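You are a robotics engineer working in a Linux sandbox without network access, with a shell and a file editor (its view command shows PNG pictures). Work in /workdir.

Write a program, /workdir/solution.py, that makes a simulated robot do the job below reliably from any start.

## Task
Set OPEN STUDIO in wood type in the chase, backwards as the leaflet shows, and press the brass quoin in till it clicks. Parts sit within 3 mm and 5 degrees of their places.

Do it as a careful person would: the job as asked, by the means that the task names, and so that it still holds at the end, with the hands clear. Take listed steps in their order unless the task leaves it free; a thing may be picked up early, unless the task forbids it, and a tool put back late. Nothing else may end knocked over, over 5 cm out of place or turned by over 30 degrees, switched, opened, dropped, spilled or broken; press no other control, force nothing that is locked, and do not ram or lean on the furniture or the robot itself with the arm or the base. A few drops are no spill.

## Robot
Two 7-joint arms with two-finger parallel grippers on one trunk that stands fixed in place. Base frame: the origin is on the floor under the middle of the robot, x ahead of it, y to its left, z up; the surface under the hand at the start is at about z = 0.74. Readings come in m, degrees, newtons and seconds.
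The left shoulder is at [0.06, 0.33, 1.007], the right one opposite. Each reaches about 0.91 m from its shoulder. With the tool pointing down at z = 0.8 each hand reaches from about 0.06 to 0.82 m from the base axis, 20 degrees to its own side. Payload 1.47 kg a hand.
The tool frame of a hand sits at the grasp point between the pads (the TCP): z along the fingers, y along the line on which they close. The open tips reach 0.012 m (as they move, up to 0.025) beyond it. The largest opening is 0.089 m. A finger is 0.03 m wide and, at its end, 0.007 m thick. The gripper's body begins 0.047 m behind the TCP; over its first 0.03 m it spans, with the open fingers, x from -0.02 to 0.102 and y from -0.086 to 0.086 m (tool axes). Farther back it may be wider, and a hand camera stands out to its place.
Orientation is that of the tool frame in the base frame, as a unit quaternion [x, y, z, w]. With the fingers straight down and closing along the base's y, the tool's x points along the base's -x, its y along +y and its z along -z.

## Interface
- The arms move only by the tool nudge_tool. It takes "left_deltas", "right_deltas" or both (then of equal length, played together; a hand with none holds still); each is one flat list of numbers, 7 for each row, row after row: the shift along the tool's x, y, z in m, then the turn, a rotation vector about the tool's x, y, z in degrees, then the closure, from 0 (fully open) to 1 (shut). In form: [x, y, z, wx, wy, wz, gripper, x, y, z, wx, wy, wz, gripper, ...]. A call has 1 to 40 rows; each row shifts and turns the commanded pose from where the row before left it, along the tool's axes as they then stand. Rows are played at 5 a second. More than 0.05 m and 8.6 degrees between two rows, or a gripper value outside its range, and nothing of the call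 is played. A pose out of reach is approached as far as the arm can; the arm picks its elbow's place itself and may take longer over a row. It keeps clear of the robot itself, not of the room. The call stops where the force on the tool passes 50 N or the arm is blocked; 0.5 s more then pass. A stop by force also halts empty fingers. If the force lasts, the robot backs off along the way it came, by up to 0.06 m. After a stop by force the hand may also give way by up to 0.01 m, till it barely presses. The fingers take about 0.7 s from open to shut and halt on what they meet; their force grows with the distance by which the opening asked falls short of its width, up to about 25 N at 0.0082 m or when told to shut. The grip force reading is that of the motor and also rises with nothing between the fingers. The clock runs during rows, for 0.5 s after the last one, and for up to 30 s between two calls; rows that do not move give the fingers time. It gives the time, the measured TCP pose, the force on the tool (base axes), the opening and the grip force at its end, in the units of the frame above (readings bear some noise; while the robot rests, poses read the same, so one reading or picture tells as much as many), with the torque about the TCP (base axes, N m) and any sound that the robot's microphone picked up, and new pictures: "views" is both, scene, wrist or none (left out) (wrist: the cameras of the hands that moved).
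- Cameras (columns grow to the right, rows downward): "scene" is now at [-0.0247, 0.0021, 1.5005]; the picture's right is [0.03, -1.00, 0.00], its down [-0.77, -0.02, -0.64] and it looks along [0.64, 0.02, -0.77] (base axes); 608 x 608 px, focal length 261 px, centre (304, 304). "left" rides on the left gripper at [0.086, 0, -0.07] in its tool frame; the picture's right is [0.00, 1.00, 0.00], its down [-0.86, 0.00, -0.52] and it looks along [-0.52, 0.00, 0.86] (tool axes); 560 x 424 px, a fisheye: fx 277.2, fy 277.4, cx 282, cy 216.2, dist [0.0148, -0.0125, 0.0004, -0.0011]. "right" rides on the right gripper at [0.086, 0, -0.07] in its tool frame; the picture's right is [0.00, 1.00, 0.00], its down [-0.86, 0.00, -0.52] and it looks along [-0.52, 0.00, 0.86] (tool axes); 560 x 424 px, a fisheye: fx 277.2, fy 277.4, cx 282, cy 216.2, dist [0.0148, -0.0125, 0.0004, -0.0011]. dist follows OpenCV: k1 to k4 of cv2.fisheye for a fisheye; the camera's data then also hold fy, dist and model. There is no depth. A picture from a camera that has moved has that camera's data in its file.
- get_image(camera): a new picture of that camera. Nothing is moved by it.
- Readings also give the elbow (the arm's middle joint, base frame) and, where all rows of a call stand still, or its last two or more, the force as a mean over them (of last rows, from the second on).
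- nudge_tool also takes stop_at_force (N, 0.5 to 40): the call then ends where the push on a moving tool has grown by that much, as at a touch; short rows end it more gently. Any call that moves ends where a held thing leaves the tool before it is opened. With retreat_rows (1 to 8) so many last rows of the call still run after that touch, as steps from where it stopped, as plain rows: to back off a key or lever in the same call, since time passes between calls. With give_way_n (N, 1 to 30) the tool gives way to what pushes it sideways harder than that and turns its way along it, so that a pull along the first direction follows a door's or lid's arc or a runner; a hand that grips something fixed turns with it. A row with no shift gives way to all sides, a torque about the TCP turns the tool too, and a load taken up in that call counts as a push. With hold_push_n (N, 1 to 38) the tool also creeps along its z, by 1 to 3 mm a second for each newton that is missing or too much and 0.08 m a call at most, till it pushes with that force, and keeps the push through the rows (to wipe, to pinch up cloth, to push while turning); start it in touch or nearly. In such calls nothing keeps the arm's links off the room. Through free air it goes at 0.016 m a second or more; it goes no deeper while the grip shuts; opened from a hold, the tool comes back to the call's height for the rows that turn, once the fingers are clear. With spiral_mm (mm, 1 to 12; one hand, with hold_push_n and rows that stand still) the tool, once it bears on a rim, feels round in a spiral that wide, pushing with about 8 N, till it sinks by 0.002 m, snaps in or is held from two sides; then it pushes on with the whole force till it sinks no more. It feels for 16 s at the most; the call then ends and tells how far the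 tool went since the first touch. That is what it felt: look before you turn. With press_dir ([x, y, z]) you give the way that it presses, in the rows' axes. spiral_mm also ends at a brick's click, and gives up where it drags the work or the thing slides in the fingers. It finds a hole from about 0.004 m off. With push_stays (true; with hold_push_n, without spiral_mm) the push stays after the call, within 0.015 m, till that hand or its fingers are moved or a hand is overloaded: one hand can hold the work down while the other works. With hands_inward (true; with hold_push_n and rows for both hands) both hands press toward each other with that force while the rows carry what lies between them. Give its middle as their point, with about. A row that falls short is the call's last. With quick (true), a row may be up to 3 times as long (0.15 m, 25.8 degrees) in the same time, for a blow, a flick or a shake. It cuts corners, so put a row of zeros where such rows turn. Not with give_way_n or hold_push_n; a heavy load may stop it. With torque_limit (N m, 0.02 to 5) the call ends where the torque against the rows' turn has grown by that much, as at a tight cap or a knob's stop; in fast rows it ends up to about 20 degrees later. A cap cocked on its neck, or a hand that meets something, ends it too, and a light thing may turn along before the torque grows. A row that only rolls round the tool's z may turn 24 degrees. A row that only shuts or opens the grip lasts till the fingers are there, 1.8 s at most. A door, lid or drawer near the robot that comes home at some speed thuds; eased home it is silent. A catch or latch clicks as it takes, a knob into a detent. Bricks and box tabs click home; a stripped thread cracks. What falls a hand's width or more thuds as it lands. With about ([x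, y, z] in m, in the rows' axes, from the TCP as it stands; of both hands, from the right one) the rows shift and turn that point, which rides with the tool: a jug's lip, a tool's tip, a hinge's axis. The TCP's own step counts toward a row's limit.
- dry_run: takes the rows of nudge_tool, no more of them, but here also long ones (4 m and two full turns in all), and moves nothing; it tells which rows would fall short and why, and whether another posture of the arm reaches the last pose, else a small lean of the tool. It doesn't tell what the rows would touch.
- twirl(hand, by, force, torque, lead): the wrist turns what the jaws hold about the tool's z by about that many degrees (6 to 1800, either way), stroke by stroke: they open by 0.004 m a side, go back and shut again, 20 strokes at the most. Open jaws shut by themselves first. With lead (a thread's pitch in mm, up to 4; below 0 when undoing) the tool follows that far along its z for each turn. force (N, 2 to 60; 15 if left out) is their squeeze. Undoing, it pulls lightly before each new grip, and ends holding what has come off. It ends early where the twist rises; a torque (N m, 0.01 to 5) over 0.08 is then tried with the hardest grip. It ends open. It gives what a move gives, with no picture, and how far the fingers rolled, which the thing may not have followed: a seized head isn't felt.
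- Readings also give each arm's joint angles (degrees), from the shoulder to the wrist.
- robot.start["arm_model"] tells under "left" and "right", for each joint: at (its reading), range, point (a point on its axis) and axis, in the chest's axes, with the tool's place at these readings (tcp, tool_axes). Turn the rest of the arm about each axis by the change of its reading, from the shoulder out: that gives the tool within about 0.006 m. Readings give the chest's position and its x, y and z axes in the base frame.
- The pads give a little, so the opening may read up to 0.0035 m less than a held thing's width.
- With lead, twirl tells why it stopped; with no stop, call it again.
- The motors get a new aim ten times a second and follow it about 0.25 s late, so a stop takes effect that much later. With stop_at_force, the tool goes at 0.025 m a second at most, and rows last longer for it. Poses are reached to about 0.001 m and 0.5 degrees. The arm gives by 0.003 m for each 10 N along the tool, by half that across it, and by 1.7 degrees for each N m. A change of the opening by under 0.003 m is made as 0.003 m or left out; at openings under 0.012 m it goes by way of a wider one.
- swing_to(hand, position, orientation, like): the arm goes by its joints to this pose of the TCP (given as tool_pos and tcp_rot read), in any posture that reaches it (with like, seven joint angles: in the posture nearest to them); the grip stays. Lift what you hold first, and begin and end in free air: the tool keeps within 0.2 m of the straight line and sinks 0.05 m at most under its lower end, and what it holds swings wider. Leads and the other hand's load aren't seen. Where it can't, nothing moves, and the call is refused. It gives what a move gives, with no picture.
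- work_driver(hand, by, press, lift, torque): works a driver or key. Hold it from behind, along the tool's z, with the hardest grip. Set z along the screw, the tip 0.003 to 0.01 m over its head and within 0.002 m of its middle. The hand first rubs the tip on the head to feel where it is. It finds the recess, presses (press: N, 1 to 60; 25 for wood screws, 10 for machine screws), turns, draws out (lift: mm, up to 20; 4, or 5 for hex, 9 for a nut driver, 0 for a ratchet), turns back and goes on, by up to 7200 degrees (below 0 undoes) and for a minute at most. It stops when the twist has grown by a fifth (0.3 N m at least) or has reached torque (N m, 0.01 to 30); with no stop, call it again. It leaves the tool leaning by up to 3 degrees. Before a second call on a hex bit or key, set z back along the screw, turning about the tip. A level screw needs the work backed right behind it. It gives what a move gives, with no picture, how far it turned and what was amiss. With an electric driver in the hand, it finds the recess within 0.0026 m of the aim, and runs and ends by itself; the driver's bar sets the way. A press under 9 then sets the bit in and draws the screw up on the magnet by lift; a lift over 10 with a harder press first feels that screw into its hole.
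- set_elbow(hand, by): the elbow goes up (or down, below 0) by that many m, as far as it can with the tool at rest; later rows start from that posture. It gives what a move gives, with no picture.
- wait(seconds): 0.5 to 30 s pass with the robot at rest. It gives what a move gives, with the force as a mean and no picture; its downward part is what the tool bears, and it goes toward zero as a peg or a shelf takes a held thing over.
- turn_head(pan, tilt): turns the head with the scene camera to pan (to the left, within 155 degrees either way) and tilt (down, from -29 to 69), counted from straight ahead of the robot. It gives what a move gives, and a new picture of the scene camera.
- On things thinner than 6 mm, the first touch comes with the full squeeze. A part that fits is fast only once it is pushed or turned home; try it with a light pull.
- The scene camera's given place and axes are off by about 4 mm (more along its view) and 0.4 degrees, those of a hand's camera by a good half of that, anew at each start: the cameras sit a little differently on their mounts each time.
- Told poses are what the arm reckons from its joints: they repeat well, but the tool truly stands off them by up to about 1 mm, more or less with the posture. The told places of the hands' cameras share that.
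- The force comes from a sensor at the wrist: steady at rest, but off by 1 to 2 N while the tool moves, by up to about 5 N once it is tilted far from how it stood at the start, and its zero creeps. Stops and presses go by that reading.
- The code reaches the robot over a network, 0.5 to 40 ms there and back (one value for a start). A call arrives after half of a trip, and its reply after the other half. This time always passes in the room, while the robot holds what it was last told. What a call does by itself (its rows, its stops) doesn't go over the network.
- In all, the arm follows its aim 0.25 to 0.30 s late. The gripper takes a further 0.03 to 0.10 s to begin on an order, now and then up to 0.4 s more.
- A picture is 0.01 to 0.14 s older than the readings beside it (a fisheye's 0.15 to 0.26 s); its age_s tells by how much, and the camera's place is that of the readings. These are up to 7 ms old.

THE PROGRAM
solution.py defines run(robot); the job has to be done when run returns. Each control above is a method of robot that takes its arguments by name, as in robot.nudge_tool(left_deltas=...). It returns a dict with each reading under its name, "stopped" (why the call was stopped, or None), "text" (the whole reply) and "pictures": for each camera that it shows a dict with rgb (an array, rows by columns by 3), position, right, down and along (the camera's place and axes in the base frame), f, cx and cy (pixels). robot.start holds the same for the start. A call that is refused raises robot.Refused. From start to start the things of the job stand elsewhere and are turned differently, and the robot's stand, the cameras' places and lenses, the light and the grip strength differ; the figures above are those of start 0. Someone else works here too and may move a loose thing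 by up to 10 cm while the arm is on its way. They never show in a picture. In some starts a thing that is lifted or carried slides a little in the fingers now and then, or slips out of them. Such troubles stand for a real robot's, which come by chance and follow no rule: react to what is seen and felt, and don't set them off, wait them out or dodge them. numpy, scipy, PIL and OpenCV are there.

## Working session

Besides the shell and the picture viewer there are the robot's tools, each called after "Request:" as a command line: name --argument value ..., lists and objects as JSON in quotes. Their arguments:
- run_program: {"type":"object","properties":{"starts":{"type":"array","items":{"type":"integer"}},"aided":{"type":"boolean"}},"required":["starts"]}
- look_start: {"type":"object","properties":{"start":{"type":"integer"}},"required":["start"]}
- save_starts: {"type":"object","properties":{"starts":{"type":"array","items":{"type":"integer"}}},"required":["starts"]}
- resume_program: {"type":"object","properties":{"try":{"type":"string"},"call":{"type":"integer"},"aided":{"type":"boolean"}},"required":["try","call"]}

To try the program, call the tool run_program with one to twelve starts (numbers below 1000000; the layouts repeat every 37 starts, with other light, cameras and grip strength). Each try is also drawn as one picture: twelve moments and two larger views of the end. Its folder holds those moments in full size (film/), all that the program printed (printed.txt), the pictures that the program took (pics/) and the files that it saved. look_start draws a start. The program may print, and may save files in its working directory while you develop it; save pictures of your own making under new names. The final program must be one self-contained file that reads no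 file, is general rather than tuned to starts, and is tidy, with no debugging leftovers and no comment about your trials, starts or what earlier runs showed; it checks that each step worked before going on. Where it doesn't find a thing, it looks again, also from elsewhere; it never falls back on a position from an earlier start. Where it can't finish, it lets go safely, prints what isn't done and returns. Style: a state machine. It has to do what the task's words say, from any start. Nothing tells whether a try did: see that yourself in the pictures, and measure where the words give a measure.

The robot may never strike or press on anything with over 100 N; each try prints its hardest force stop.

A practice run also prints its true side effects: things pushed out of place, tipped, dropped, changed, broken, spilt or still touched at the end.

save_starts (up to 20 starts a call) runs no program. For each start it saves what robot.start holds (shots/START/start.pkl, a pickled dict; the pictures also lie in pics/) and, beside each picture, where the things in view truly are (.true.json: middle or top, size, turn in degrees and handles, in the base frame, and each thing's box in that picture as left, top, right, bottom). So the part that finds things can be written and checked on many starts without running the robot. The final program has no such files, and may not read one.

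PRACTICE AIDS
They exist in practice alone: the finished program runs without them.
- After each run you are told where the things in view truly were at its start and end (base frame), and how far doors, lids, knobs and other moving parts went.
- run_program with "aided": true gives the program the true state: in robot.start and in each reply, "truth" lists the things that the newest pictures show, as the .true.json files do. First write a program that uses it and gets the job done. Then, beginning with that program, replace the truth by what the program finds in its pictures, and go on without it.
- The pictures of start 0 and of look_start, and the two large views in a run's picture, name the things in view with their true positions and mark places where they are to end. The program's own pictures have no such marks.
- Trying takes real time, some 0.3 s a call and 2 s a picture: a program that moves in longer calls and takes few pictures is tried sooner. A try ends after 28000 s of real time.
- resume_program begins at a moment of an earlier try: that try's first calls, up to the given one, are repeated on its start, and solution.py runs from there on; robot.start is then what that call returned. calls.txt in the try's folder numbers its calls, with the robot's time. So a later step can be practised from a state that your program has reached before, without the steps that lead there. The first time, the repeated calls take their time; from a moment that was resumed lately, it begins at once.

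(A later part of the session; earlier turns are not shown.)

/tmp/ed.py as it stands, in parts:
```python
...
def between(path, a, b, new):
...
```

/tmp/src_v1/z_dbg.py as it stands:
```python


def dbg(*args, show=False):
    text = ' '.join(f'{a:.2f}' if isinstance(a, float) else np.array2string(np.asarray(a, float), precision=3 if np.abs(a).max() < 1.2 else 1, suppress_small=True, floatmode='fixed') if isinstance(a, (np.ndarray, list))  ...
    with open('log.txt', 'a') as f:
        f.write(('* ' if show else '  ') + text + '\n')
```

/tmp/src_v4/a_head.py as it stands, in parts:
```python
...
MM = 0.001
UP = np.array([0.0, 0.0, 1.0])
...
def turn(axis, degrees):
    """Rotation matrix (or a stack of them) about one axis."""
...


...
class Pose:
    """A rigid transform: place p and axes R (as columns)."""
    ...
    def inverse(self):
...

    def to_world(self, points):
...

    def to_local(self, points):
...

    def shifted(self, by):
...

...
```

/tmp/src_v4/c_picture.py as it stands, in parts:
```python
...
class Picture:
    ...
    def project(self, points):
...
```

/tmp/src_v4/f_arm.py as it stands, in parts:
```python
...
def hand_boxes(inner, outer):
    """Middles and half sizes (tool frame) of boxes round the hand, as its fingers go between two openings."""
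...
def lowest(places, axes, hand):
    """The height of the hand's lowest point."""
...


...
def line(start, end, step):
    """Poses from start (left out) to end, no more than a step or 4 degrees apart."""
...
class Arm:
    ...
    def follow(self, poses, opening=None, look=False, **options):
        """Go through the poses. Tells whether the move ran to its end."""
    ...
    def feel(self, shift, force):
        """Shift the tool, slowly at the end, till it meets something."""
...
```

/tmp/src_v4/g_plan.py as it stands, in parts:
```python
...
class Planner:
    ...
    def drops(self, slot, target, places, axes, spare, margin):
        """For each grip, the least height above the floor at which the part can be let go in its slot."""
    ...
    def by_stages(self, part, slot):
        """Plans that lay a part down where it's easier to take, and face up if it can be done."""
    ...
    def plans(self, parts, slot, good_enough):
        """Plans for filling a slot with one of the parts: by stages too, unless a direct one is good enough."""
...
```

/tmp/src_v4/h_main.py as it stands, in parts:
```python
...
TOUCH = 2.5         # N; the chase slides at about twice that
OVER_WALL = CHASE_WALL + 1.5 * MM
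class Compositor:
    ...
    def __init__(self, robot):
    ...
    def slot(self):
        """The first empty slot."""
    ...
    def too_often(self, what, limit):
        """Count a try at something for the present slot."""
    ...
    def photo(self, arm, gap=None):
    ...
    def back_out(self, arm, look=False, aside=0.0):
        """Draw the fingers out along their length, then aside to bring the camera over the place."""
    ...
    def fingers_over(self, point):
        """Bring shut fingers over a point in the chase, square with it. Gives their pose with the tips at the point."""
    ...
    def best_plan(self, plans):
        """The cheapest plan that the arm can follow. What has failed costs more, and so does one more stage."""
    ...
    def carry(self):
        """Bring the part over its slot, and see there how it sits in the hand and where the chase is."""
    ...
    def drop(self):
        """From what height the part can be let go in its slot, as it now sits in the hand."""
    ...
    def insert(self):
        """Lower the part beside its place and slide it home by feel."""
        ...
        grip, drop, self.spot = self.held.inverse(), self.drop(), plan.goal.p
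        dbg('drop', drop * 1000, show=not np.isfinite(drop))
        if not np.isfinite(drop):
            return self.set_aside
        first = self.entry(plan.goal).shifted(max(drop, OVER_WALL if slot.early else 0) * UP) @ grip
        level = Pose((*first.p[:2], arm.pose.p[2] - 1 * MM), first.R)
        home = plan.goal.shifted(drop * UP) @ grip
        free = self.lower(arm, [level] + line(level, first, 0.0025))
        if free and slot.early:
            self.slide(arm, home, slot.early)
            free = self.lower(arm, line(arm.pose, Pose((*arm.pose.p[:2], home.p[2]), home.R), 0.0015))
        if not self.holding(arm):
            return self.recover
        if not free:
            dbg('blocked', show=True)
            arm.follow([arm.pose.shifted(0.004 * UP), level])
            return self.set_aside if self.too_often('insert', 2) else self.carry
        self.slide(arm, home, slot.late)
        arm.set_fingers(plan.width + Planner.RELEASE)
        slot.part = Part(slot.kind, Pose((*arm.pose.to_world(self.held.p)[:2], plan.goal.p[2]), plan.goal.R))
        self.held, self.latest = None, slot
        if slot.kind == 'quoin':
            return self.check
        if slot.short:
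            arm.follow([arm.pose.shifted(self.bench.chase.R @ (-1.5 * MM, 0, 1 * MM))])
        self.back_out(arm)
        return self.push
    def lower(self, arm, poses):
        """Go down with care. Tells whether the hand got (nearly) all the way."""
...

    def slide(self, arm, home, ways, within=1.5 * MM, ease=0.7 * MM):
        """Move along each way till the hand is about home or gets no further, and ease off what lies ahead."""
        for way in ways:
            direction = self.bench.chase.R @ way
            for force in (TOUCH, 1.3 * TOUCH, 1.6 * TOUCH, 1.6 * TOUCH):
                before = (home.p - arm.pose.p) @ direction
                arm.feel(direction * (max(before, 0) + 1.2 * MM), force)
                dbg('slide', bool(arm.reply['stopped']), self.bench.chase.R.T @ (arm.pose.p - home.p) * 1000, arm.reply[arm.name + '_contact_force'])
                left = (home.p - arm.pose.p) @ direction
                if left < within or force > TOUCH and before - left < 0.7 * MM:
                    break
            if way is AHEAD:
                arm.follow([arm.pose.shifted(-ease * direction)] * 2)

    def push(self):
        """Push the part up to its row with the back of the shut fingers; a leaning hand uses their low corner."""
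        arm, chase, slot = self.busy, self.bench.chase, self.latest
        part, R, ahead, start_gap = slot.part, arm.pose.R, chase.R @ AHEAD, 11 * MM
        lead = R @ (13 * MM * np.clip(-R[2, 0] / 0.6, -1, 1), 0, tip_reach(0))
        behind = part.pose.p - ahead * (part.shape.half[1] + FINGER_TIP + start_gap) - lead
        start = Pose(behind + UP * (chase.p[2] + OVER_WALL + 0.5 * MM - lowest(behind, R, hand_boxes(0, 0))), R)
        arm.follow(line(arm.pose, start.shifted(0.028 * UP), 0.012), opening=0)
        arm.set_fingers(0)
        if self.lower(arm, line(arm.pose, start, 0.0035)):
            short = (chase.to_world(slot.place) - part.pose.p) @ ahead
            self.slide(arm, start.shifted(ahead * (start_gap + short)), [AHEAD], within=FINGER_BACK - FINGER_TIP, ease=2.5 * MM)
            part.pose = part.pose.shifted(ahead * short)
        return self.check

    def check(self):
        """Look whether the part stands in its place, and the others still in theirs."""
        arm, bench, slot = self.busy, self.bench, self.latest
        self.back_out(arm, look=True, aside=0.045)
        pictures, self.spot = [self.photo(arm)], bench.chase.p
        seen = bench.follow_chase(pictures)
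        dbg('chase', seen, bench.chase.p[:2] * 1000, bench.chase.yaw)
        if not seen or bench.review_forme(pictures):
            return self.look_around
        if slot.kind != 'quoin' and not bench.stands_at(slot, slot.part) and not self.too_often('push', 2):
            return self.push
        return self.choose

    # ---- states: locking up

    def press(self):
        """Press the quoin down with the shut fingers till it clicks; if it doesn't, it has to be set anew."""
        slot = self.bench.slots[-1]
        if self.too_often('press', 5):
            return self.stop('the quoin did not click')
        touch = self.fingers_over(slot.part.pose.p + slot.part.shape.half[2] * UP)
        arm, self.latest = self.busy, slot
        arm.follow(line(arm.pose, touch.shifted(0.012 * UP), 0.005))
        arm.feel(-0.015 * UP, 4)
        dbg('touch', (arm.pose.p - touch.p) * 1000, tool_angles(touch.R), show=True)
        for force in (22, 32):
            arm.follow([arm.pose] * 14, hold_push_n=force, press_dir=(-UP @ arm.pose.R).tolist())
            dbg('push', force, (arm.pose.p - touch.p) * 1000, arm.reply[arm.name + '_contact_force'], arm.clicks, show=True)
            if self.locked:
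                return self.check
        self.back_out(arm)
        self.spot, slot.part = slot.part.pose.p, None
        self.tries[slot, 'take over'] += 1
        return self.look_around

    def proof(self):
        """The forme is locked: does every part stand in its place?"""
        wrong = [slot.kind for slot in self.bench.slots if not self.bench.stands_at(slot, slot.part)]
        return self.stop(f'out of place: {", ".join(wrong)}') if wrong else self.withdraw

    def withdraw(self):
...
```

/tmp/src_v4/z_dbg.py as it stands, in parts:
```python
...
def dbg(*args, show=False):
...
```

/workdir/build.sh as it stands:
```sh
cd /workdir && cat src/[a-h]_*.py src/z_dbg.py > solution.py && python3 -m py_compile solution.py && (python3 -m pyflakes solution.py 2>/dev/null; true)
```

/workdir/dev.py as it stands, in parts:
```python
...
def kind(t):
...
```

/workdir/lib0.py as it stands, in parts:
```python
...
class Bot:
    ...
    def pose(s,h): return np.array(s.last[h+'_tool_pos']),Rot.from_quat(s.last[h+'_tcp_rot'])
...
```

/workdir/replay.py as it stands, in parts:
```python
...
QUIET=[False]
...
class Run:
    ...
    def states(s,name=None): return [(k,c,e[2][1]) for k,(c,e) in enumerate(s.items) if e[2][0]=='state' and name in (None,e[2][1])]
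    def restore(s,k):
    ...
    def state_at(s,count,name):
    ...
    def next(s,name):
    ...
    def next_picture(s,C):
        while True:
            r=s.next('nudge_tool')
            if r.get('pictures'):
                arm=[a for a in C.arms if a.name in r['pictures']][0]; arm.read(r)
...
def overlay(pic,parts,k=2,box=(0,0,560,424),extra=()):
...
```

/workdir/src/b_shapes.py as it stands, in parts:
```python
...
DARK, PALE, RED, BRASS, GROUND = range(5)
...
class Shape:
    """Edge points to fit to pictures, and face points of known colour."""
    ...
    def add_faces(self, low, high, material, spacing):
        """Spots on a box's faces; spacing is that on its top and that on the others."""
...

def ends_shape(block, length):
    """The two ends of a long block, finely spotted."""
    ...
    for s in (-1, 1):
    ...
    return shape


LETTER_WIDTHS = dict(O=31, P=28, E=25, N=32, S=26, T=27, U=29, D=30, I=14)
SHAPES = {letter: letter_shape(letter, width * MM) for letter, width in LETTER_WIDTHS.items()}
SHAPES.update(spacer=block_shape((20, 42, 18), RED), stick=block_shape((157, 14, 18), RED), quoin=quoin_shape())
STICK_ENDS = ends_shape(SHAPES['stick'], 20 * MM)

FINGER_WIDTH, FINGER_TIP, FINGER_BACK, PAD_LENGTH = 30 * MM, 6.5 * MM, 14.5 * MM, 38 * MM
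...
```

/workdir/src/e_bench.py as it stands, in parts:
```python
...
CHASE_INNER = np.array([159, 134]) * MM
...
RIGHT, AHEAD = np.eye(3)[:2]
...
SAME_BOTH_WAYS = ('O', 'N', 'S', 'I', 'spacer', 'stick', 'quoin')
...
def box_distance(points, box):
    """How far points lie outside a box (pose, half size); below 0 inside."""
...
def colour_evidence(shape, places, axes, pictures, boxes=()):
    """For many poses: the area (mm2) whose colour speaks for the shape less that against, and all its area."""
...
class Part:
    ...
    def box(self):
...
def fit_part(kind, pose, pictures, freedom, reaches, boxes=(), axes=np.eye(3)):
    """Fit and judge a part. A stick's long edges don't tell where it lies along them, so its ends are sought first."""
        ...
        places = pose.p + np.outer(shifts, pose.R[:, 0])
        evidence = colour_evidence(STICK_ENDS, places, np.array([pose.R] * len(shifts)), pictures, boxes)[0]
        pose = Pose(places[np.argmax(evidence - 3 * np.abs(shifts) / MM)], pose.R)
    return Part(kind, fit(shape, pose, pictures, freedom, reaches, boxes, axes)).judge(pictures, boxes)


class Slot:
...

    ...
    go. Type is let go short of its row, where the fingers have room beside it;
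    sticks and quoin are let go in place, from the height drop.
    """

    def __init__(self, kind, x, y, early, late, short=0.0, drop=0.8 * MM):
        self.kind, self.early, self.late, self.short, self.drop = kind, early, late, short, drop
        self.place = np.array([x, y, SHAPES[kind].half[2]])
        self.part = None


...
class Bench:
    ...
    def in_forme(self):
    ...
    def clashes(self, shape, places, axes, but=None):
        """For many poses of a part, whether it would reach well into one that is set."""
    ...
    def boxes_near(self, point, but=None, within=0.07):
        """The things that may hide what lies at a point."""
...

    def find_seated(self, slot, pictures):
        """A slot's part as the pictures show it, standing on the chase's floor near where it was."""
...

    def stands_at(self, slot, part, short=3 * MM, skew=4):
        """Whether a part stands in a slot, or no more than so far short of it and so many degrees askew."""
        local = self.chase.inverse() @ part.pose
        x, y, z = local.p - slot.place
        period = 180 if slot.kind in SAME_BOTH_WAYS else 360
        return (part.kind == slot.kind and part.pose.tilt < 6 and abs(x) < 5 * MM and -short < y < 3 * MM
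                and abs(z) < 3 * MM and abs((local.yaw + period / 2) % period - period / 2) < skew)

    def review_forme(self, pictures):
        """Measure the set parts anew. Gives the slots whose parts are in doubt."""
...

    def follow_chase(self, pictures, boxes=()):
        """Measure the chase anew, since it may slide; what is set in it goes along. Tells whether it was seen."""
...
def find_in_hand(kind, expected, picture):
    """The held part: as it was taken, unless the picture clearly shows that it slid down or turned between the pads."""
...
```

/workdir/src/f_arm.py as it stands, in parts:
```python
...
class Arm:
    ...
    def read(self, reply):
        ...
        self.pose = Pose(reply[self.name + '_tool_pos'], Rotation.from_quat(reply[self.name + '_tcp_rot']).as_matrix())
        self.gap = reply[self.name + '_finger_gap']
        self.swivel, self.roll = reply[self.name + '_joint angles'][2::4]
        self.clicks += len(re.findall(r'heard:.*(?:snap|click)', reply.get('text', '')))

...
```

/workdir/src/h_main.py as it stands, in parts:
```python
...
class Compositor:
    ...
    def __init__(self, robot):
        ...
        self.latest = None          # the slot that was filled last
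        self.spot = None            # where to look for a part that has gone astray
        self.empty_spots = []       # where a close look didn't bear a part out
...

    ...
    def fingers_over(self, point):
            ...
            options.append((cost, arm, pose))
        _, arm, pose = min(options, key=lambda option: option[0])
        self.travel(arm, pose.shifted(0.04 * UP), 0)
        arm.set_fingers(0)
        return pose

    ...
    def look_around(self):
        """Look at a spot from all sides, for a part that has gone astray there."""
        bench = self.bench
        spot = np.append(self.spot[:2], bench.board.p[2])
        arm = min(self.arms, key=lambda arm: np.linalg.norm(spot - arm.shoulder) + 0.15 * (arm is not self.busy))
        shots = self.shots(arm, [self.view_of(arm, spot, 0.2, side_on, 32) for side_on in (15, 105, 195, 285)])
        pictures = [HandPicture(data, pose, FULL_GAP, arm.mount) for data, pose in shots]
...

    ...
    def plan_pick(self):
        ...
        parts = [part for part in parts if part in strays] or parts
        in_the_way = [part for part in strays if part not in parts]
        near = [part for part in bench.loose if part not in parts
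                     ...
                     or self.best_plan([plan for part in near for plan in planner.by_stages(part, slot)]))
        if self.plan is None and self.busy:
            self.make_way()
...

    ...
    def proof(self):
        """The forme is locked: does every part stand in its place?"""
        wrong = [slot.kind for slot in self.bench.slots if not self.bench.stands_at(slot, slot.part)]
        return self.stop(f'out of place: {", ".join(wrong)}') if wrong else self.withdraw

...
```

View /tmp/o.png

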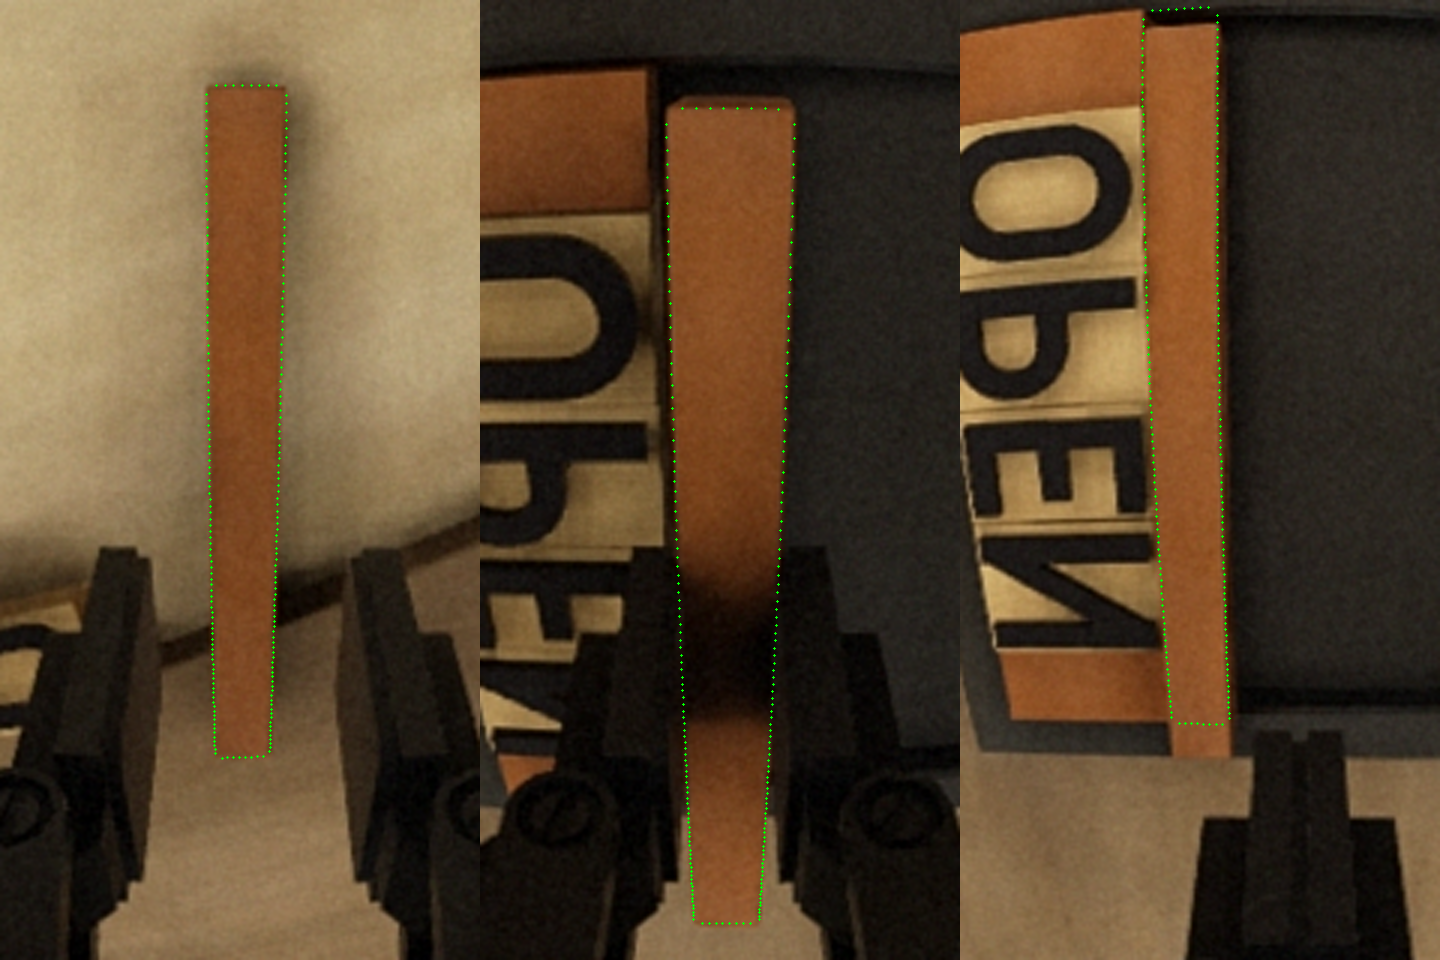

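```bash
cd /workdir; python3 - <<'E'
import sys; sys.path.insert(0,'/tmp'); from ed import *
sub('/workdir/replay.py',"if r.get('pictures'):","if r.get('pictures') and not r['stopped']:")
E
cat > /tmp/t2.py <<'E'
import sys; sys.path.insert(0,'/workdir')
from replay import *
ims=[]
for n,c in (('013_start14',149),('013_start15',127),('013_start15',255),('012_start10',138),('012_start10',272),('012_start13',141)):
    R=Run(n); C=R.state_at(c,'carry'); pic=R.next_picture(C); ex=C.plan.arm.pose@C.held
    p=find_in_hand('stick',ex,pic)
    sh=np.arange(-4,4.1,1)*MM
    ev=colour_evidence(STICK_ENDS,ex.p+np.outer(sh,ex.R[:,0]),np.array([ex.R]*len(sh)),[pic])[0]
    print(n,c,np.round(ev-ev.max()),ex.to_local(p.pose.p)*1000,'cam',ex.to_local(pic.camera.p)*1000)
    s=np.sign(ex.to_local(pic.camera.p)[0]); col=[]
    for e in (s,-s):
        u,v=pic.project(ex.to_world((e*0.0785,0,0.009))).astype(int); box=(u-26,v-12,u+26,v+12)
        im=overlay(pic,[p],5,box,[(p.shape,ex)])
        red=cv2.resize((pic.shares[RED][box[1]:box[3],box[0]:box[2]]*255).astype(np.uint8),None,fx=5,fy=5,interpolation=cv2.INTER_NEAREST)
        col+=[im,np.dstack([red]*3)]
    ims.append(np.vstack(col))
cv2.imwrite('/tmp/o.png',np.hstack(ims)[:,:,::-1])
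E
python3 /tmp/t2.py
```

```text
013_start14 149 [   0.   -0.   -1.   -5.  -96. -328. -369. -384. -398.] [-1.12 -0.    0.02] cam [85.46  0.54 96.37]
013_start15 127 [   0.   -0.   -1.   -5. -119. -312. -359. -374. -393.] [-1.24  0.03 -0.02] cam [88.35 -1.69 98.52]
013_start15 255 [  -1.    0.   -2.  -75. -280. -355. -371. -385. -406.] [-1.31 -0.02  0.04] cam [86.56  1.82 98.15]
012_start10 138 [-362. -342. -323. -280. -145.   -9.   -5.    0.   -0.] [ 1.2  -0.01  0.03] cam [-89.47   0.53 101.88]
012_start10 272 [   0.   -0.   -0.   -1.   -3.  -96. -347. -379. -395.] [-0.61  0.06  0.01] cam [84.92 -2.26 95.39]
012_start13 141 [ -48.  -47.  -27.   -7.    0. -235. -325. -345. -365.] [1.05 0.06 0.06] cam [83.42 -0.31 99.49]
```

View /tmp/o.png

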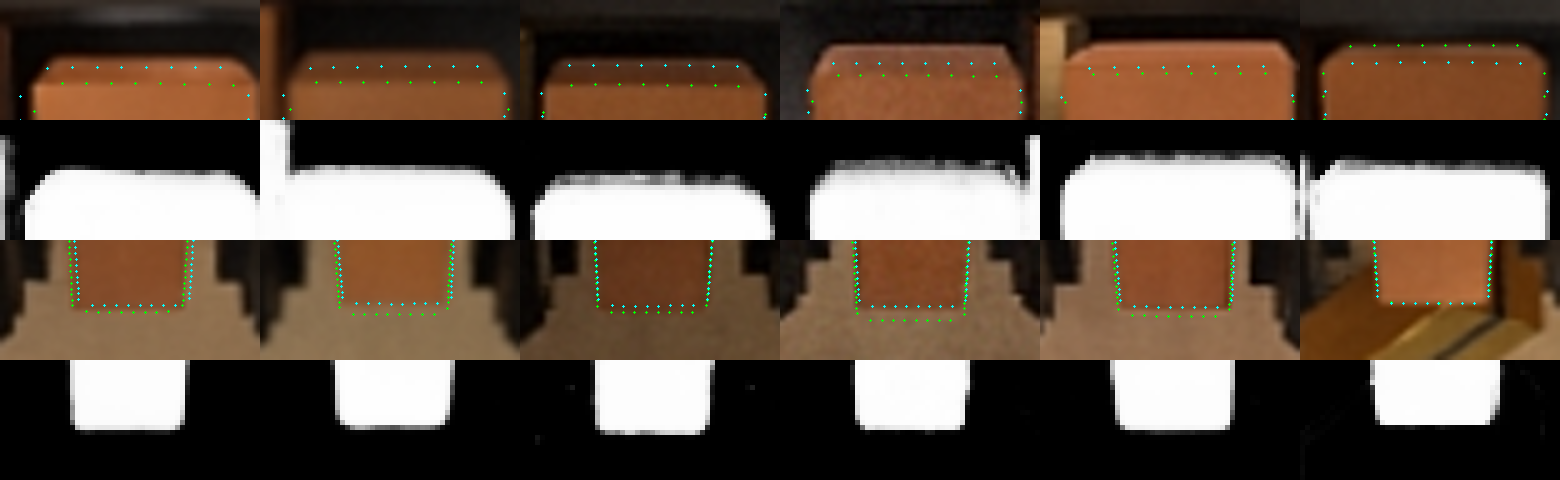

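```bash
cd /workdir; cat > /tmp/e2.py <<'E'
import sys; sys.path.insert(0,'/tmp'); from ed import *
between(B,'def ends_shape','LETTER_WIDTHS = dict(','''def ends_shape(block, shift):
    """The last 20 mm at both ends of a long block, finely spotted and shifted outward."""
    shape, half = Shape(2 * block.half), np.array([10 * MM, *block.half[1:]])
    for s in (-1, 1):
        middle = s * (block.half - half + (shift, 0, 0))
        shape.add_faces(middle - half, middle + half, block.material[0], (1 * MM, 2 * MM))
    return shape


''')
sub(B,"STICK_ENDS = ends_shape(SHAPES['stick'], 20 * MM)","STICK_ENDS, BEYOND_STICK = ends_shape(SHAPES['stick'], 0), ends_shape(SHAPES['stick'], 20 * MM)")
sub(E,'''        evidence = colour_evidence(STICK_ENDS, places, np.array([pose.R] * len(shifts)), pictures, boxes)[0]
        pose = Pose(places[np.argmax(evidence - 3 * np.abs(shifts) / MM)], pose.R)
''','''        ends, beyond = (colour_evidence(probe, places, np.array([pose.R] * len(shifts)), pictures, boxes)[0]
                        for probe in (STICK_ENDS, BEYOND_STICK))
        pose = Pose(places[np.argmax(ends - 0.5 * beyond - 3 * np.abs(shifts) / MM)], pose.R)
''')
E
python3 /tmp/e2.py; sh build.sh; cat > /tmp/t3.py <<'E'
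import sys; sys.path.insert(0,'/workdir')
from replay import *
for n,c in (('013_start14',149),('013_start15',127),('013_start15',255),('012_start10',138),('012_start10',272),('012_start13',141),('013_start12',288),('013_start12',134),('013_start19',140)):
    R=Run(n); C=R.state_at(c,'carry'); pic=R.next_picture(C); ex=C.plan.arm.pose@C.held; out=[]
    for d in (-12,-6,-3,0,3,6,12):
        p=find_in_hand('stick',ex@Pose((d*MM,0,0)),pic); out.append(ex.to_local(p.pose.p)[0]*1000)
    print(n,c,np.array(out))
E
python3 /tmp/t3.py
cat > /tmp/seat.py <<'E'
import sys; sys.path.insert(0,'/workdir')
from replay import *
QUIET[0]=True
def hyps(b,slot,pics):
    shape=slot.part.shape; boxes=b.boxes_near(slot.part.pose.p,but=slot.part,within=0.1)
    out={}
    y0=slot.place[1]
    for name,x,z,R in (('up',0,9,np.eye(3)),('side',0,7,turn(RIGHT,90)),('R',4,14,turn(AHEAD,-3.7)),('L',-4,14,turn(AHEAD,3.7))):
        ys=y0+np.arange(-16,3)*MM
        places=b.chase.to_world([(x*MM,y,z*MM) for y in ys]); axes=np.array([b.chase.R@R]*len(ys))
        ev=colour_evidence(shape,places,axes,pics,boxes)[0]-1e4*b.clashes(shape,places,axes,but=slot.part)
        best=None
        for k in (ev.argmax(),16-2*(name=='side')):
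            pose=Pose(places[k],axes[k])
            fr=(0.4*MM if name in('up','side') else 4*MM,2*MM,1e-5,0.01,0.01,3)
            p=fit_part('stick',pose,pics,fr,(1.5,1.5,1,1),boxes,b.chase.R)
            if best is None or p.merit>best.merit: best=p
        out[name]=best
    return out
for d in sorted(glob.glob('runs/'+sys.argv[1])):
    n=d.split('/')[1]; R=Run(n); st=R.states('check')
    for k,c,nm in st[6:]:
        C=R.restore(k); b=C.bench
        S=[s for s in b.slots if s.kind=='stick' and s.part]
        if not S or (len(sys.argv)<3 and C.latest.kind not in('stick','S')): continue
        pic=R.next_picture(C); b.follow_chase([pic])
        for s in S:
            if len(sys.argv)<3 and s is not S[-1]: continue
            h=hyps(b,s,[pic]); m=h['up'].merit
            print(n,c,C.latest.kind,S.index(s),' | '.join('%s x%.1f y%.1f e%.2f m%.2f'%(a,*(b.chase.to_local(p.pose.p)-s.place)[:2]*1000,p.edges,p.merit/m) for a,p in h.items()),flush=True)
E
python3 /tmp/seat.py '013_*' > /tmp/a.txt & python3 /tmp/seat.py '012_*' > /tmp/b.txt; wait; cat /tmp/a.txt /tmp/b.txt
```

```text
013_start14 149 [-1.11 -1.1  -1.1  -1.12 -1.11 -1.1  -1.1 ]
013_start15 127 [-1.22 -1.23 -1.22 -1.22 -1.23 -1.32 -1.22]
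013_start15 255 [-1.29 -1.31 -1.31 -1.31 -1.33 -1.36 -1.33]
012_start10 138 [1.12 1.19 1.23 1.08 1.12 1.16 1.13]
012_start10 272 [ 1.37  1.35 -0.99 -0.61  1.36 -0.75  1.35]
012_start13 141 [1.05 1.05 1.05 1.05 1.05 1.07 1.05]
013_start12 288 [-0.58 -0.6  -0.62 -0.6  -0.59 -0.6  -0.53]
013_start12 134 [-3.46 -3.46 -3.47 -3.48 -3.49 -3.49 -3.5 ]
013_start19 140 [0.34 0.33 0.33 0.34 0.34 0.34 0.33]
013_start12 145 stick 0 up x-8.0 y0.4 e0.77 m1.00 | side x-13.6 y-2.7 e0.24 m0.04 | R x-10.4 y-0.1 e0.82 m1.11 | L x-3.8 y-0.2 e0.86 m1.26
013_start12 162 S 0 up x-7.0 y1.2 e0.79 m1.00 | side x-6.9 y-1.1 e0.44 m0.18 | R x-6.0 y-0.3 e0.77 m0.87 | L x-4.3 y-0.5 e0.84 m1.14
013_start12 299 stick 1 up x-1.0 y-0.7 e0.96 m1.00 | side x1.3 y-2.8 e0.41 m0.09 | R x-6.7 y-0.9 e0.92 m0.93 | L x-0.9 y-0.9 e0.91 m0.89
013_start14 160 stick 0 up x-0.4 y-0.3 e0.77 m1.00 | side x-0.9 y-2.8 e0.46 m0.16 | R x-0.3 y-0.5 e0.85 m1.23 | L x5.8 y-0.5 e0.84 m1.21
013_start14 195 S 0 up x0.5 y-0.0 e0.73 m1.00 | side x-0.9 y1.0 e0.42 m0.28 | R x0.9 y-1.8 e0.77 m1.02 | L x3.9 y-1.6 e0.76 m0.97
013_start14 311 stick 1 up x-0.1 y-0.6 e0.74 m1.00 | side x0.3 y-2.5 e0.40 m0.15 | R x-6.0 y-0.8 e0.85 m1.33 | L x1.3 y-0.9 e0.85 m1.29
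013_start15 138 stick 0 up x-0.3 y-0.7 e0.75 m1.00 | side x0.1 y-1.6 e0.27 m0.09 | R x-1.9 y-1.1 e0.81 m1.12 | L x6.7 y-1.0 e0.84 m1.24
013_start15 157 S 0 up x0.5 y-0.1 e0.73 m1.00 | side x-0.2 y-1.9 e0.57 m0.38 | R x2.0 y-1.5 e0.79 m1.03 | L x0.3 y-1.4 e0.77 m1.01
013_start15 266 stick 1 up x-0.4 y-0.6 e0.96 m1.00 | side x0.5 y-2.7 e0.43 m0.09 | R x2.4 y-0.8 e0.89 m0.81 | L x6.0 y-0.8 e0.93 m0.94
013_start16 147 stick 0 up x0.1 y-0.3 e0.79 m1.00 | side x0.4 y-2.8 e0.52 m0.19 | R x0.3 y-0.5 e0.88 m1.21 | L x6.2 y-0.5 e0.88 m1.24
013_start16 164 S 0 up x1.0 y-0.5 e0.77 m1.00 | side x0.3 y2.4 e0.70 m0.85 | R x1.8 y-1.9 e0.81 m1.01 | L x0.1 y-1.8 e0.82 m1.11
013_start16 293 stick 1 up x1.2 y-0.6 e0.81 m1.00 | side x-1.3 y-3.2 e0.49 m0.16 | R x1.1 y-0.9 e0.92 m1.24 | L x7.0 y-0.8 e0.89 m1.18
013_start17 148 stick 0 up x-0.9 y-0.5 e0.71 m1.00 | side x-3.1 y-0.3 e0.37 m0.22 | R x0.0 y-0.9 e0.82 m1.29 | L x6.1 y-0.9 e0.80 m1.28
013_start17 180 S 0 up x-1.0 y-0.1 e0.72 m1.00 | side x-5.3 y2.9 e0.67 m0.86 | R x-1.1 y-1.8 e0.78 m1.08 | L x-1.0 y-1.8 e0.73 m0.92
013_start17 296 stick 1 up x-0.5 y-0.5 e0.83 m1.00 | side x2.0 y-3.1 e0.42 m0.11 | R x-7.0 y-0.7 e0.90 m1.19 | L x-1.1 y-0.8 e0.90 m1.17
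013_start18 180 stick 0 up x0.4 y-0.3 e0.83 m1.00 | side x1.2 y-3.0 e0.47 m0.14 | R x-1.0 y-0.5 e0.84 m1.00 | L x6.5 y-0.5 e0.86 m1.06
013_start18 198 S 0 up x0.7 y-0.1 e0.73 m1.00 | side x-0.8 y2.7 e0.71 m0.90 | R x1.3 y-1.7 e0.80 m1.09 | L x2.9 y-1.7 e0.79 m1.03
013_start18 340 stick 1 up x0.4 y-0.6 e0.74 m1.00 | side x3.3 y-2.9 e0.42 m0.15 | R x-5.8 y-0.9 e0.86 m1.37 | L x0.4 y-0.9 e0.87 m1.37
013_start19 151 stick 0 up x1.9 y-7.1 e0.52 m1.00 | side x-0.9 y-8.9 e0.96 m3.66 | R x2.2 y-7.5 e0.52 m0.98 | L x-8.0 y-10.7 e0.51 m0.92
013_start19 157 stick 0 up x2.8 y-0.6 e0.50 m1.00 | side x-0.1 y-2.8 e0.66 m1.83 | R x3.1 y-5.2 e0.63 m1.55 | L x8.6 y-5.2 e0.65 m1.68
013_start19 176 S 0 up x0.6 y-1.0 e0.54 m1.00 | side x0.6 y0.8 e0.52 m1.12 | R x3.1 y-2.7 e0.53 m0.80 | L x0.2 y-2.7 e0.60 m0.99
013_start19 183 S 0 up x0.9 y-0.5 e0.56 m1.00 | side x0.5 y-3.4 e0.65 m1.53 | R x3.2 y-2.3 e0.54 m0.73 | L x0.2 y-2.2 e0.59 m0.90
013_start19 191 S 0 up x1.0 y-0.3 e0.58 m1.00 | side x0.7 y-3.0 e0.61 m1.29 | R x3.4 y-2.2 e0.55 m0.74 | L x0.4 y-2.0 e0.59 m0.89
013_start19 373 stick 1 up x1.1 y-4.8 e0.78 m1.00 | side x4.0 y-2.6 e0.88 m1.33 | R x-5.4 y-5.0 e0.87 m1.25 | L x0.8 y-5.1 e0.89 m1.27
013_start19 379 stick 1 up x1.2 y-4.6 e0.75 m1.00 | side x3.4 y-2.6 e0.87 m1.39 | R x-5.5 y-5.0 e0.87 m1.33 | L x0.8 y-5.0 e0.87 m1.31
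013_start19 385 stick 1 up x1.0 y-4.5 e0.76 m1.00 | side x3.9 y-2.6 e0.88 m1.40 | R x-5.5 y-5.0 e0.87 m1.33 | L x0.7 y-5.0 e0.89 m1.36
013_start7 144 stick 0 up x0.1 y-0.5 e0.77 m1.00 | side x-0.7 y-2.7 e0.47 m0.16 | R x-6.0 y-0.7 e0.81 m1.12 | L x-0.2 y-0.7 e0.82 m1.13
013_start7 162 S 0 up x-0.9 y-0.2 e0.72 m1.00 | side x-4.7 y2.4 e0.65 m0.86 | R x-0.4 y-1.9 e0.78 m1.08 | L x-0.8 y-1.7 e0.75 m1.01
013_start7 298 stick 1 up x0.2 y-0.5 e0.85 m1.00 | side x-2.6 y-3.2 e0.55 m0.19 | R x-1.3 y-0.8 e0.89 m1.09 | L x6.6 y-0.8 e0.93 m1.21
012_start1 158 stick 0 up x-0.4 y-1.0 e0.85 m1.00 | side x-3.2 y-2.7 e0.53 m0.17 | R x-0.4 y-1.0 e0.79 m0.87 | L x5.2 y-1.0 e0.80 m0.90
012_start1 178 S 0 up x-0.5 y-0.5 e0.73 m1.00 | side x1.0 y-1.5 e0.55 m0.40 | R x-2.7 y-1.7 e0.80 m1.07 | L x-0.9 y-1.9 e0.79 m1.18
012_start1 303 stick 1 up x-0.5 y-0.8 e0.92 m1.00 | side x-3.3 y-3.5 e0.30 m0.05 | R x-0.7 y-0.9 e0.92 m0.97 | L x5.2 y-0.9 e0.92 m0.99
012_start10 149 stick 0 up x-0.5 y-0.2 e0.85 m1.00 | side x-1.0 y-2.3 e0.40 m0.10 | R x-6.8 y-0.3 e0.86 m1.03 | L x1.0 y-0.3 e0.84 m0.98
012_start10 170 S 0 up x0.3 y-0.4 e0.80 m1.00 | side x-0.3 y-1.5 e0.42 m0.19 | R x2.9 y-1.9 e0.79 m0.91 | L x1.9 y-1.8 e0.72 m0.77
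012_start10 283 stick 1 up x-0.4 y-0.2 e0.85 m1.00 | side x-3.8 y-2.9 e0.47 m0.11 | R x-0.6 y-0.5 e0.88 m1.06 | L x5.7 y-0.5 e0.91 m1.15
012_start11 154 stick 0 up x-0.5 y-0.6 e0.69 m1.00 | side x-3.2 y-2.2 e0.38 m0.15 | R x-0.3 y-0.9 e0.82 m1.38 | L x5.7 y-0.9 e0.79 m1.32
012_start11 171 S 0 up x0.4 y-1.0 e0.75 m1.00 | side x-0.6 y1.9 e0.71 m0.90 | R x1.1 y-2.4 e0.76 m0.95 | L x-0.3 y-2.1 e0.70 m0.82
012_start11 292 stick 1 up x0.1 y-0.5 e0.91 m1.00 | side x-2.8 y-3.4 e0.40 m0.06 | R x0.4 y-0.9 e0.90 m0.97 | L x6.5 y-0.9 e0.91 m1.00
012_start12 150 stick 0 up x-11.9 y0.1 e0.78 m1.00 | side x-17.9 y-1.1 e0.27 m0.08 | R x-12.7 y-0.2 e0.81 m1.04 | L x-12.3 y-0.4 e0.88 m1.24
012_start12 167 S 0 up x-4.0 y-1.3 e0.88 m1.00 | side x-1.7 y1.8 e0.60 m0.46 | R x-12.4 y-2.5 e0.83 m0.95 | L x0.7 y-2.8 e0.81 m0.89
012_start12 352 stick 0 up x-0.9 y-0.4 e0.69 m1.00 | side x-3.7 y-0.5 e0.57 m0.53 | R x-0.3 y-1.0 e0.86 m1.52 | L x5.3 y-0.9 e0.85 m1.49
012_start12 369 S 0 up x-1.0 y-0.8 e0.56 m1.00 | side x-4.6 y1.5 e0.65 m1.16 | R x-0.3 y-3.1 e0.73 m1.67 | L x2.7 y-3.0 e0.64 m1.21
012_start13 153 stick 0 up x1.0 y-0.6 e0.78 m1.00 | side x-2.1 y-1.5 e0.23 m0.06 | R x1.0 y-0.9 e0.87 m1.25 | L x6.6 y-0.8 e0.85 m1.19
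012_start13 172 S 0 up x-0.1 y-0.1 e0.80 m1.00 | side x1.2 y-1.1 e0.45 m0.24 | R x-2.3 y-1.6 e0.78 m0.89 | L x-0.4 y-1.7 e0.72 m0.81
012_start13 286 stick 1 up x-0.2 y-0.3 e0.87 m1.00 | side x2.9 y-2.6 e0.50 m0.11 | R x-6.2 y-0.4 e0.87 m1.03 | L x-0.4 y-0.5 e0.88 m1.04
012_start14 154 stick 0 up x1.1 y-0.3 e0.77 m1.00 | side x0.3 y-2.8 e0.49 m0.19 | R x1.2 y-0.4 e0.85 m1.21 | L x6.8 y-0.4 e0.86 m1.26
012_start14 188 S 0 up x0.1 y-0.6 e0.79 m1.00 | side x-0.7 y1.7 e0.56 m0.49 | R x0.8 y-2.1 e0.78 m0.90 | L x3.6 y-2.0 e0.75 m0.82
012_start15 150 stick 0 up x-0.4 y-0.7 e0.76 m1.00 | side x-3.0 y-2.5 e0.38 m0.12 | R x-2.1 y-1.0 e0.81 m1.11 | L x6.1 y-1.0 e0.82 m1.16
012_start15 169 S 0 up x-0.3 y-2.4 e0.88 m1.00 | side x-0.9 y0.6 e0.70 m0.57 | R x-0.6 y-1.5 e0.44 m0.21 | L x-0.6 y-2.3 e0.44 m0.23
012_start15 291 stick 1 up x1.2 y-0.7 e0.95 m1.00 | side x1.2 y-3.1 e0.37 m0.06 | R x1.1 y-0.9 e0.94 m0.95 | L x7.0 y-0.8 e0.94 m0.97
012_start7 161 stick 0 up x0.7 y-0.5 e0.74 m1.00 | side x-0.1 y-2.8 e0.44 m0.15 | R x-5.4 y-0.7 e0.81 m1.20 | L x0.8 y-0.7 e0.81 m1.20
012_start7 181 S 0 up x-0.8 y-3.0 e0.88 m1.00 | side x-5.1 y-1.3 e0.44 m0.19 | R x-0.4 y-4.4 e0.77 m0.71 | L x1.3 y-4.7 e0.70 m0.55
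012_start7 317 stick 1 up x0.1 y-0.4 e0.94 m1.00 | side x1.6 y-3.0 e0.41 m0.07 | R x-6.4 y-0.6 e0.91 m0.96 | L x1.6 y-0.6 e0.89 m0.90
```

```bash
cd /workdir; cat > /tmp/e3.py <<'E'
import sys; sys.path.insert(0,'/tmp'); from ed import *
between(E,'    def find_seated','    def review_forme','''    def find_seated(self, slot, pictures, roll=0):
        """A slot's part as the pictures show it on the chase's floor near where it was, rolled by so many degrees."""
        shape, was = slot.part.shape, self.chase.inverse() @ slot.part.pose @ Pose((0, 0, 0), turn(RIGHT, roll))
        was.p[2] = np.abs(was.R[2]) @ shape.half
        boxes = self.boxes_near(slot.part.pose.p, but=slot.part, within=0.1)
        steps = np.array(list(itertools.product(np.arange(-8, 7, 2) * MM, np.arange(-14, 7, 2) * MM, (-6, -3, 0, 3, 6))))
        steps[:, 2] *= min(1, 0.03 / shape.half[0])
        places, axes = was.p + steps * (1, 1, 0), turn(UP, steps[:, 2]) @ was.R
        inside = (np.abs(places) + np.abs(axes) @ shape.half)[:, :2] < CHASE_INNER / 2 + 2 * MM
        places, axes = self.chase.to_world(places), self.chase.R @ axes
        possible = inside.all(1) & ~self.clashes(shape, places, axes, but=slot.part)
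        evidence = colour_evidence(shape, places, axes, pictures, boxes)[0] - 1e4 * ~possible
        starts = [self.chase @ was] + [Pose(places[k], axes[k]) for k in np.argsort(-evidence)[:2]]
        freedom = (0.4 * MM if slot.kind == 'stick' else 2 * MM, 2 * MM, 1e-5, 0.01, 0.01, 3)
        parts = [fit_part(slot.kind, start, pictures, freedom, (1.5, 1.5, 1, 1), boxes, self.chase.R) for start in starts]
        parts[0].evidence *= 1.1
        return max(parts, key=lambda part: part.merit)

    def stands_at(self, slot, part, short=3 * MM, skew=4, aside=3 * MM):
        """Whether a part stands in a slot, no more than so far short of it, so many degrees askew and so far aside."""
        local = self.chase.inverse() @ part.pose
        x, y, z = local.p - slot.place
        period = 180 if slot.kind in SAME_BOTH_WAYS else 360
        return (part.kind == slot.kind and part.pose.tilt < 6 and abs(x) < aside and -short < y < 3 * MM
                and abs(z) < 3 * MM and abs((local.yaw + period / 2) % period - period / 2) < skew)

    def overhang(self, slot):
        """How far a slot's stick is off to one side, if that means that its end rests on the wall; else 0."""
        x = self.chase.to_local(slot.part.pose.p)[0]
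        return x if slot.kind == 'stick' and abs(x) > 2.5 * MM else 0

''')
sub(E,'''                local = self.chase.inverse() @ part.pose
                dbg('  forme',''','''                if views and slot.kind == 'stick' and slot.part is self.in_forme[-1]:
                    rolled = self.find_seated(slot, views, roll=90)
                    dbg('  rolled', rolled.merit / part.merit, rolled.edges, show=rolled.merit > 0.6 * part.merit)
                    if rolled.merit > part.merit:
                        doubts.append(slot)
                        continue
                local = self.chase.inverse() @ part.pose
                dbg('  forme',''')
sub(E,'''short=3 * MM, skew=4, aside=3 * MM):
        """Whether a part stands in a slot, no more than so far short of it, so many degrees askew and so far aside."""''',
'''short=3 * MM, skew=4):
        """Whether a part stands in a slot, or no more than so far short of it and so many degrees askew."""''')
sub(E,"abs(x) < aside and","abs(x) < 5 * MM and")
sub(E,'''    def __init__(self, kind, x, y, early, late, short=0.0, drop=0.8 * MM):
        self.kind, self.early, self.late, self.short, self.drop = kind, early, late, short, drop
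''','''    def __init__(self, kind, x, y, early, late, short=0.0, drop=0.8 * MM):
        self.kind, self.early, self.late, self.short, self.drop = kind, early, late, short, drop
        self.ease = 0 if short else 0.7 * MM
''')
sub(E,'''    sticks and quoin are let go in place, from the height drop.
''','''    sticks and quoin are let go in place from the height drop, eased off their
    row first so that it doesn't flick them over.
''')
sub(F,'''        self.gap = reply[self.name + '_finger_gap']
''','''        self.gap, self.force = reply[self.name + '_finger_gap'], np.array(reply[self.name + '_contact_force'])
''')
between(H,'    def slide(self','    def push(self','''    def slide(self, arm, home, way, ease, within=1.5 * MM):
        """Move along a way of the chase till the hand is about home or gets no further; then ease off in steps."""
        direction, unloaded = self.bench.chase.R @ way, arm.force
        for force in (TOUCH, 1.3 * TOUCH, 1.6 * TOUCH, 1.6 * TOUCH):
            before = (home.p - arm.pose.p) @ direction
            arm.feel(direction * (max(before, 0) + 1.2 * MM), force)
            dbg('slide', bool(arm.reply['stopped']), self.bench.chase.R.T @ (arm.pose.p - home.p) * 1000, (unloaded - arm.force) @ direction)
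            left = (home.p - arm.pose.p) @ direction
            if left < within or force > TOUCH and before - left < 0.7 * MM:
                break
        for _ in range(4 if ease else 0):
            arm.follow([arm.pose.shifted(-ease * direction)] * 2)
            dbg('ease', self.bench.chase.R.T @ (arm.pose.p - home.p) * 1000, (unloaded - arm.force) @ direction)
            if (unloaded - arm.force) @ direction < 0.5:
                break

''')
sub(H,'''        if free and slot.early:
            self.slide(arm, home, slot.early)
''','''        for way in slot.early if free else ():
            self.slide(arm, home, way, slot.ease)
''')
sub(H,'''        self.slide(arm, home, slot.late)
''','''        for way in slot.late:
            self.slide(arm, home, way, slot.ease)
''')
sub(H,"[AHEAD], within=FINGER_BACK - FINGER_TIP, ease=2.5 * MM)","AHEAD, 2.5 * MM, within=FINGER_BACK - FINGER_TIP)")
between(H,'    def check(self','    # ---- states: locking up','''    def check(self):
        """Look whether the part stands in its place, and the others still in theirs."""
        arm, bench, slot = self.busy, self.bench, self.latest
        self.back_out(arm, look=True, aside=0.03 if slot.kind == 'stick' else 0.045)
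        pictures, self.spot = [self.photo(arm)], bench.chase.p
        seen = bench.follow_chase(pictures)
        dbg('chase', seen, bench.chase.p[:2] * 1000, bench.chase.yaw)
        if not seen or bench.review_forme(pictures):
            return self.look_around
        if slot.kind != 'quoin' and not bench.stands_at(slot, slot.part) and not self.too_often('push', 2):
            return self.seat if bench.overhang(slot) else self.push
        return self.choose

    def seat(self):
        """A stick rests on the wall with one end: push that end in till it drops."""
        bench, slot = self.bench, self.latest
        overhang = bench.overhang(slot)
        outward = np.sign(overhang) * RIGHT
        flush = outward * (slot.part.shape.half[0] + FINGER_WIDTH / 2) + (0, slot.place[1] - 3 * MM, OVER_WALL + 0.5 * MM)
        travel = outward * (abs(overhang) + 8 * MM)
        start, arm = self.fingers_over(bench.chase.to_world(flush + travel)), self.busy
        dbg('seat', overhang * 1000, show=True)
        if self.lower(arm, line(arm.pose, start, 0.0035)):
            self.slide(arm, start.shifted(-bench.chase.R @ travel), -outward, 2.5 * MM)
        slot.part.pose = bench.chase @ Pose(slot.place, bench.chase.R.T @ slot.part.pose.R)
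        self.back_out(arm)
        self.fingers_over(slot.part.pose.p + 0.01 * UP)
        return self.push

    def drag(self):
        """No grip fits between a stray part and the row: press on its top and draw it away."""
        bench, part = self.bench, self.plan.part
        back = -bench.chase.R @ AHEAD
        reach = np.abs(np.array([back, UP]) @ part.pose.R) @ part.shape.half
        start = self.fingers_over(part.pose.p + reach[1] * UP + back * (reach[0] - 4 * MM))
        arm = self.busy
        arm.follow(line(arm.pose, start.shifted(0.012 * UP), 0.005))
        arm.feel(-0.016 * UP, TOUCH)
        arm.follow(line(arm.pose, arm.pose.shifted(0.026 * back), 0.0015), hold_push_n=3, press_dir=(-UP @ arm.pose.R).tolist())
        self.back_out(arm)
        self.spot = part.pose.p
        return self.look_around

''')
E
python3 /tmp/e3.py; grep -n "def choose" -A52 src/h_main.py | head -5
```

```text
198:    def choose(self):
199-        """Decide on the next step."""
200-        slot, bench = self.slot, self.bench
201-        if bench.lost_chase:
202-            return self.survey
```

```bash
cd /workdir; cat > /tmp/e4.py <<'E'
import sys; sys.path.insert(0,'/tmp'); from ed import *
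between(H,'        in_the_way = [part for part in strays','        if self.plan is None and self.busy:','''        in_the_way = [part for part in strays if part not in parts and self.tries[slot, 'drag'] < 3]
        if in_the_way:
            self.plan = self.best_plan([plan for part in in_the_way for plan in planner.by_stages(part, slot)])
        else:
            self.plan = self.best_plan(planner.plans(parts, slot, 5 - self.tries[slot, 'plan'] // 4 * 5))
        if self.plan is None and strays and not self.too_often('drag', 2):
            self.stray = (in_the_way or strays)[0]
            return self.drag
        near = [part for part in bench.loose if part not in parts
                and min(box_distance(part.pose.p, other.box) for other in parts) < 0.06]
        self.plan = self.plan or self.best_plan([plan for part in near for plan in planner.by_stages(part, slot)])
''')
sub(H,'''        self.spot = None            # where''','''        self.stray = None           # a part that lies in the chase where no grip fits
        self.spot = None            # where''')
sub(H,"bench, part = self.bench, self.plan.part\n        back =","bench, part = self.bench, self.stray\n        dbg('drag', part.kind, part.pose.tilt, bench.chase.to_local(part.pose.p) * 1000, show=True)\n        back =")
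sub(H,'''        if slot.kind != 'quoin' and not bench.stands_at(slot, slot.part) and not self.too_often('push', 2):
            return self.seat if bench.overhang(slot) else self.push
''','''        if any(map(bench.overhang, bench.slots)) and not self.locked and not self.too_often('seat', 2):
            return self.seat
        if slot.kind != 'quoin' and not bench.stands_at(slot, slot.part) and not self.too_often('push', 2):
            return self.push
''')
sub(H,'''        bench, slot = self.bench, self.latest
        overhang = bench.overhang(slot)
''','''        bench = self.bench
        slot = next(filter(bench.overhang, bench.slots))
        overhang = bench.overhang(slot)
''')
sub(H,'''        self.fingers_over(slot.part.pose.p + 0.01 * UP)
        return self.push
''','''        self.fingers_over(slot.part.pose.p + 0.01 * UP)
        return self.check
''')
sub(H,'''        _, arm, pose = min(options, key=lambda option: option[0])
        self.travel(arm, pose.shifted(0.04 * UP), 0)
''','''        _, arm, pose = min(options, key=lambda option: option[0])
        pose = pose.shifted(UP * (point[2] - lowest(pose.p, pose.R, hand_boxes(0, 0))))
        self.travel(arm, pose.shifted(0.04 * UP), 0)
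''')
sub(H,"slot.kind for slot in self.bench.slots if not self.bench.stands_at(slot, slot.part)]","slot.kind for slot in bench.slots if not bench.stands_at(slot, slot.part) or bench.overhang(slot)]")
sub(H,'''        """The forme is locked: does every part stand in its place?"""
''','''        """The forme is locked: does every part stand in its place?"""
        bench = self.bench
''')
sub(E,'''        x = self.chase.to_local(slot.part.pose.p)[0]
        return x if slot.kind == 'stick' and abs(x) > 2.5 * MM else 0
''','''        x = self.chase.to_local(slot.part.pose.p)[0] if slot.part and slot.kind == 'stick' else 0
        return x if abs(x) > 2.5 * MM else 0
''')
E
python3 /tmp/e4.py; sh build.sh
cat > /tmp/seat2.py <<'E'
import sys; sys.path.insert(0,'/workdir')
from replay import *
import replay
LOG=[]
replay.dbg=lambda *a,**k: LOG.append(a)
for d in sorted(glob.glob('runs/'+sys.argv[1])):
    n=d.split('/')[1]; R=Run(n); st=R.states('check'); out=[]; carry={}
    for k,c,nm in st[6:]:
        C=R.restore(k); b=C.bench
        S=[s for s in b.slots if s.kind=='stick' and s.part]
        if not S: continue
        for s in S:
            i=b.slots.index(s)
            if i in carry and s is not C.latest: s.part.pose=b.chase@carry[i]
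        pic=R.next_picture(C); b.follow_chase([pic]); LOG.clear(); doubts=b.review_forme([pic])
        for s in S: carry[b.slots.index(s)]=b.chase.inverse()@s.part.pose
        out.append(C.latest.kind[:2]+':'+'/'.join('%.1f'%(b.chase.to_local(s.part.pose.p)[0]*1000) for s in S)+''.join('(r%.2f)'%a[1] for a in LOG if 'rolled' in a[0])+''.join(' DOUBT '+s.kind for s in doubts))
    print(n,' '.join(out),flush=True)
E
python3 /tmp/seat2.py '01[13]_*' > /tmp/a.txt & python3 /tmp/seat2.py '01[02]_*' > /tmp/b.txt; wait; cat /tmp/a.txt /tmp/b.txt
```

```text
Still running in the background as job /tmp/bash_jobs.1000/4a78cf472bf5 (pid 5799).
```

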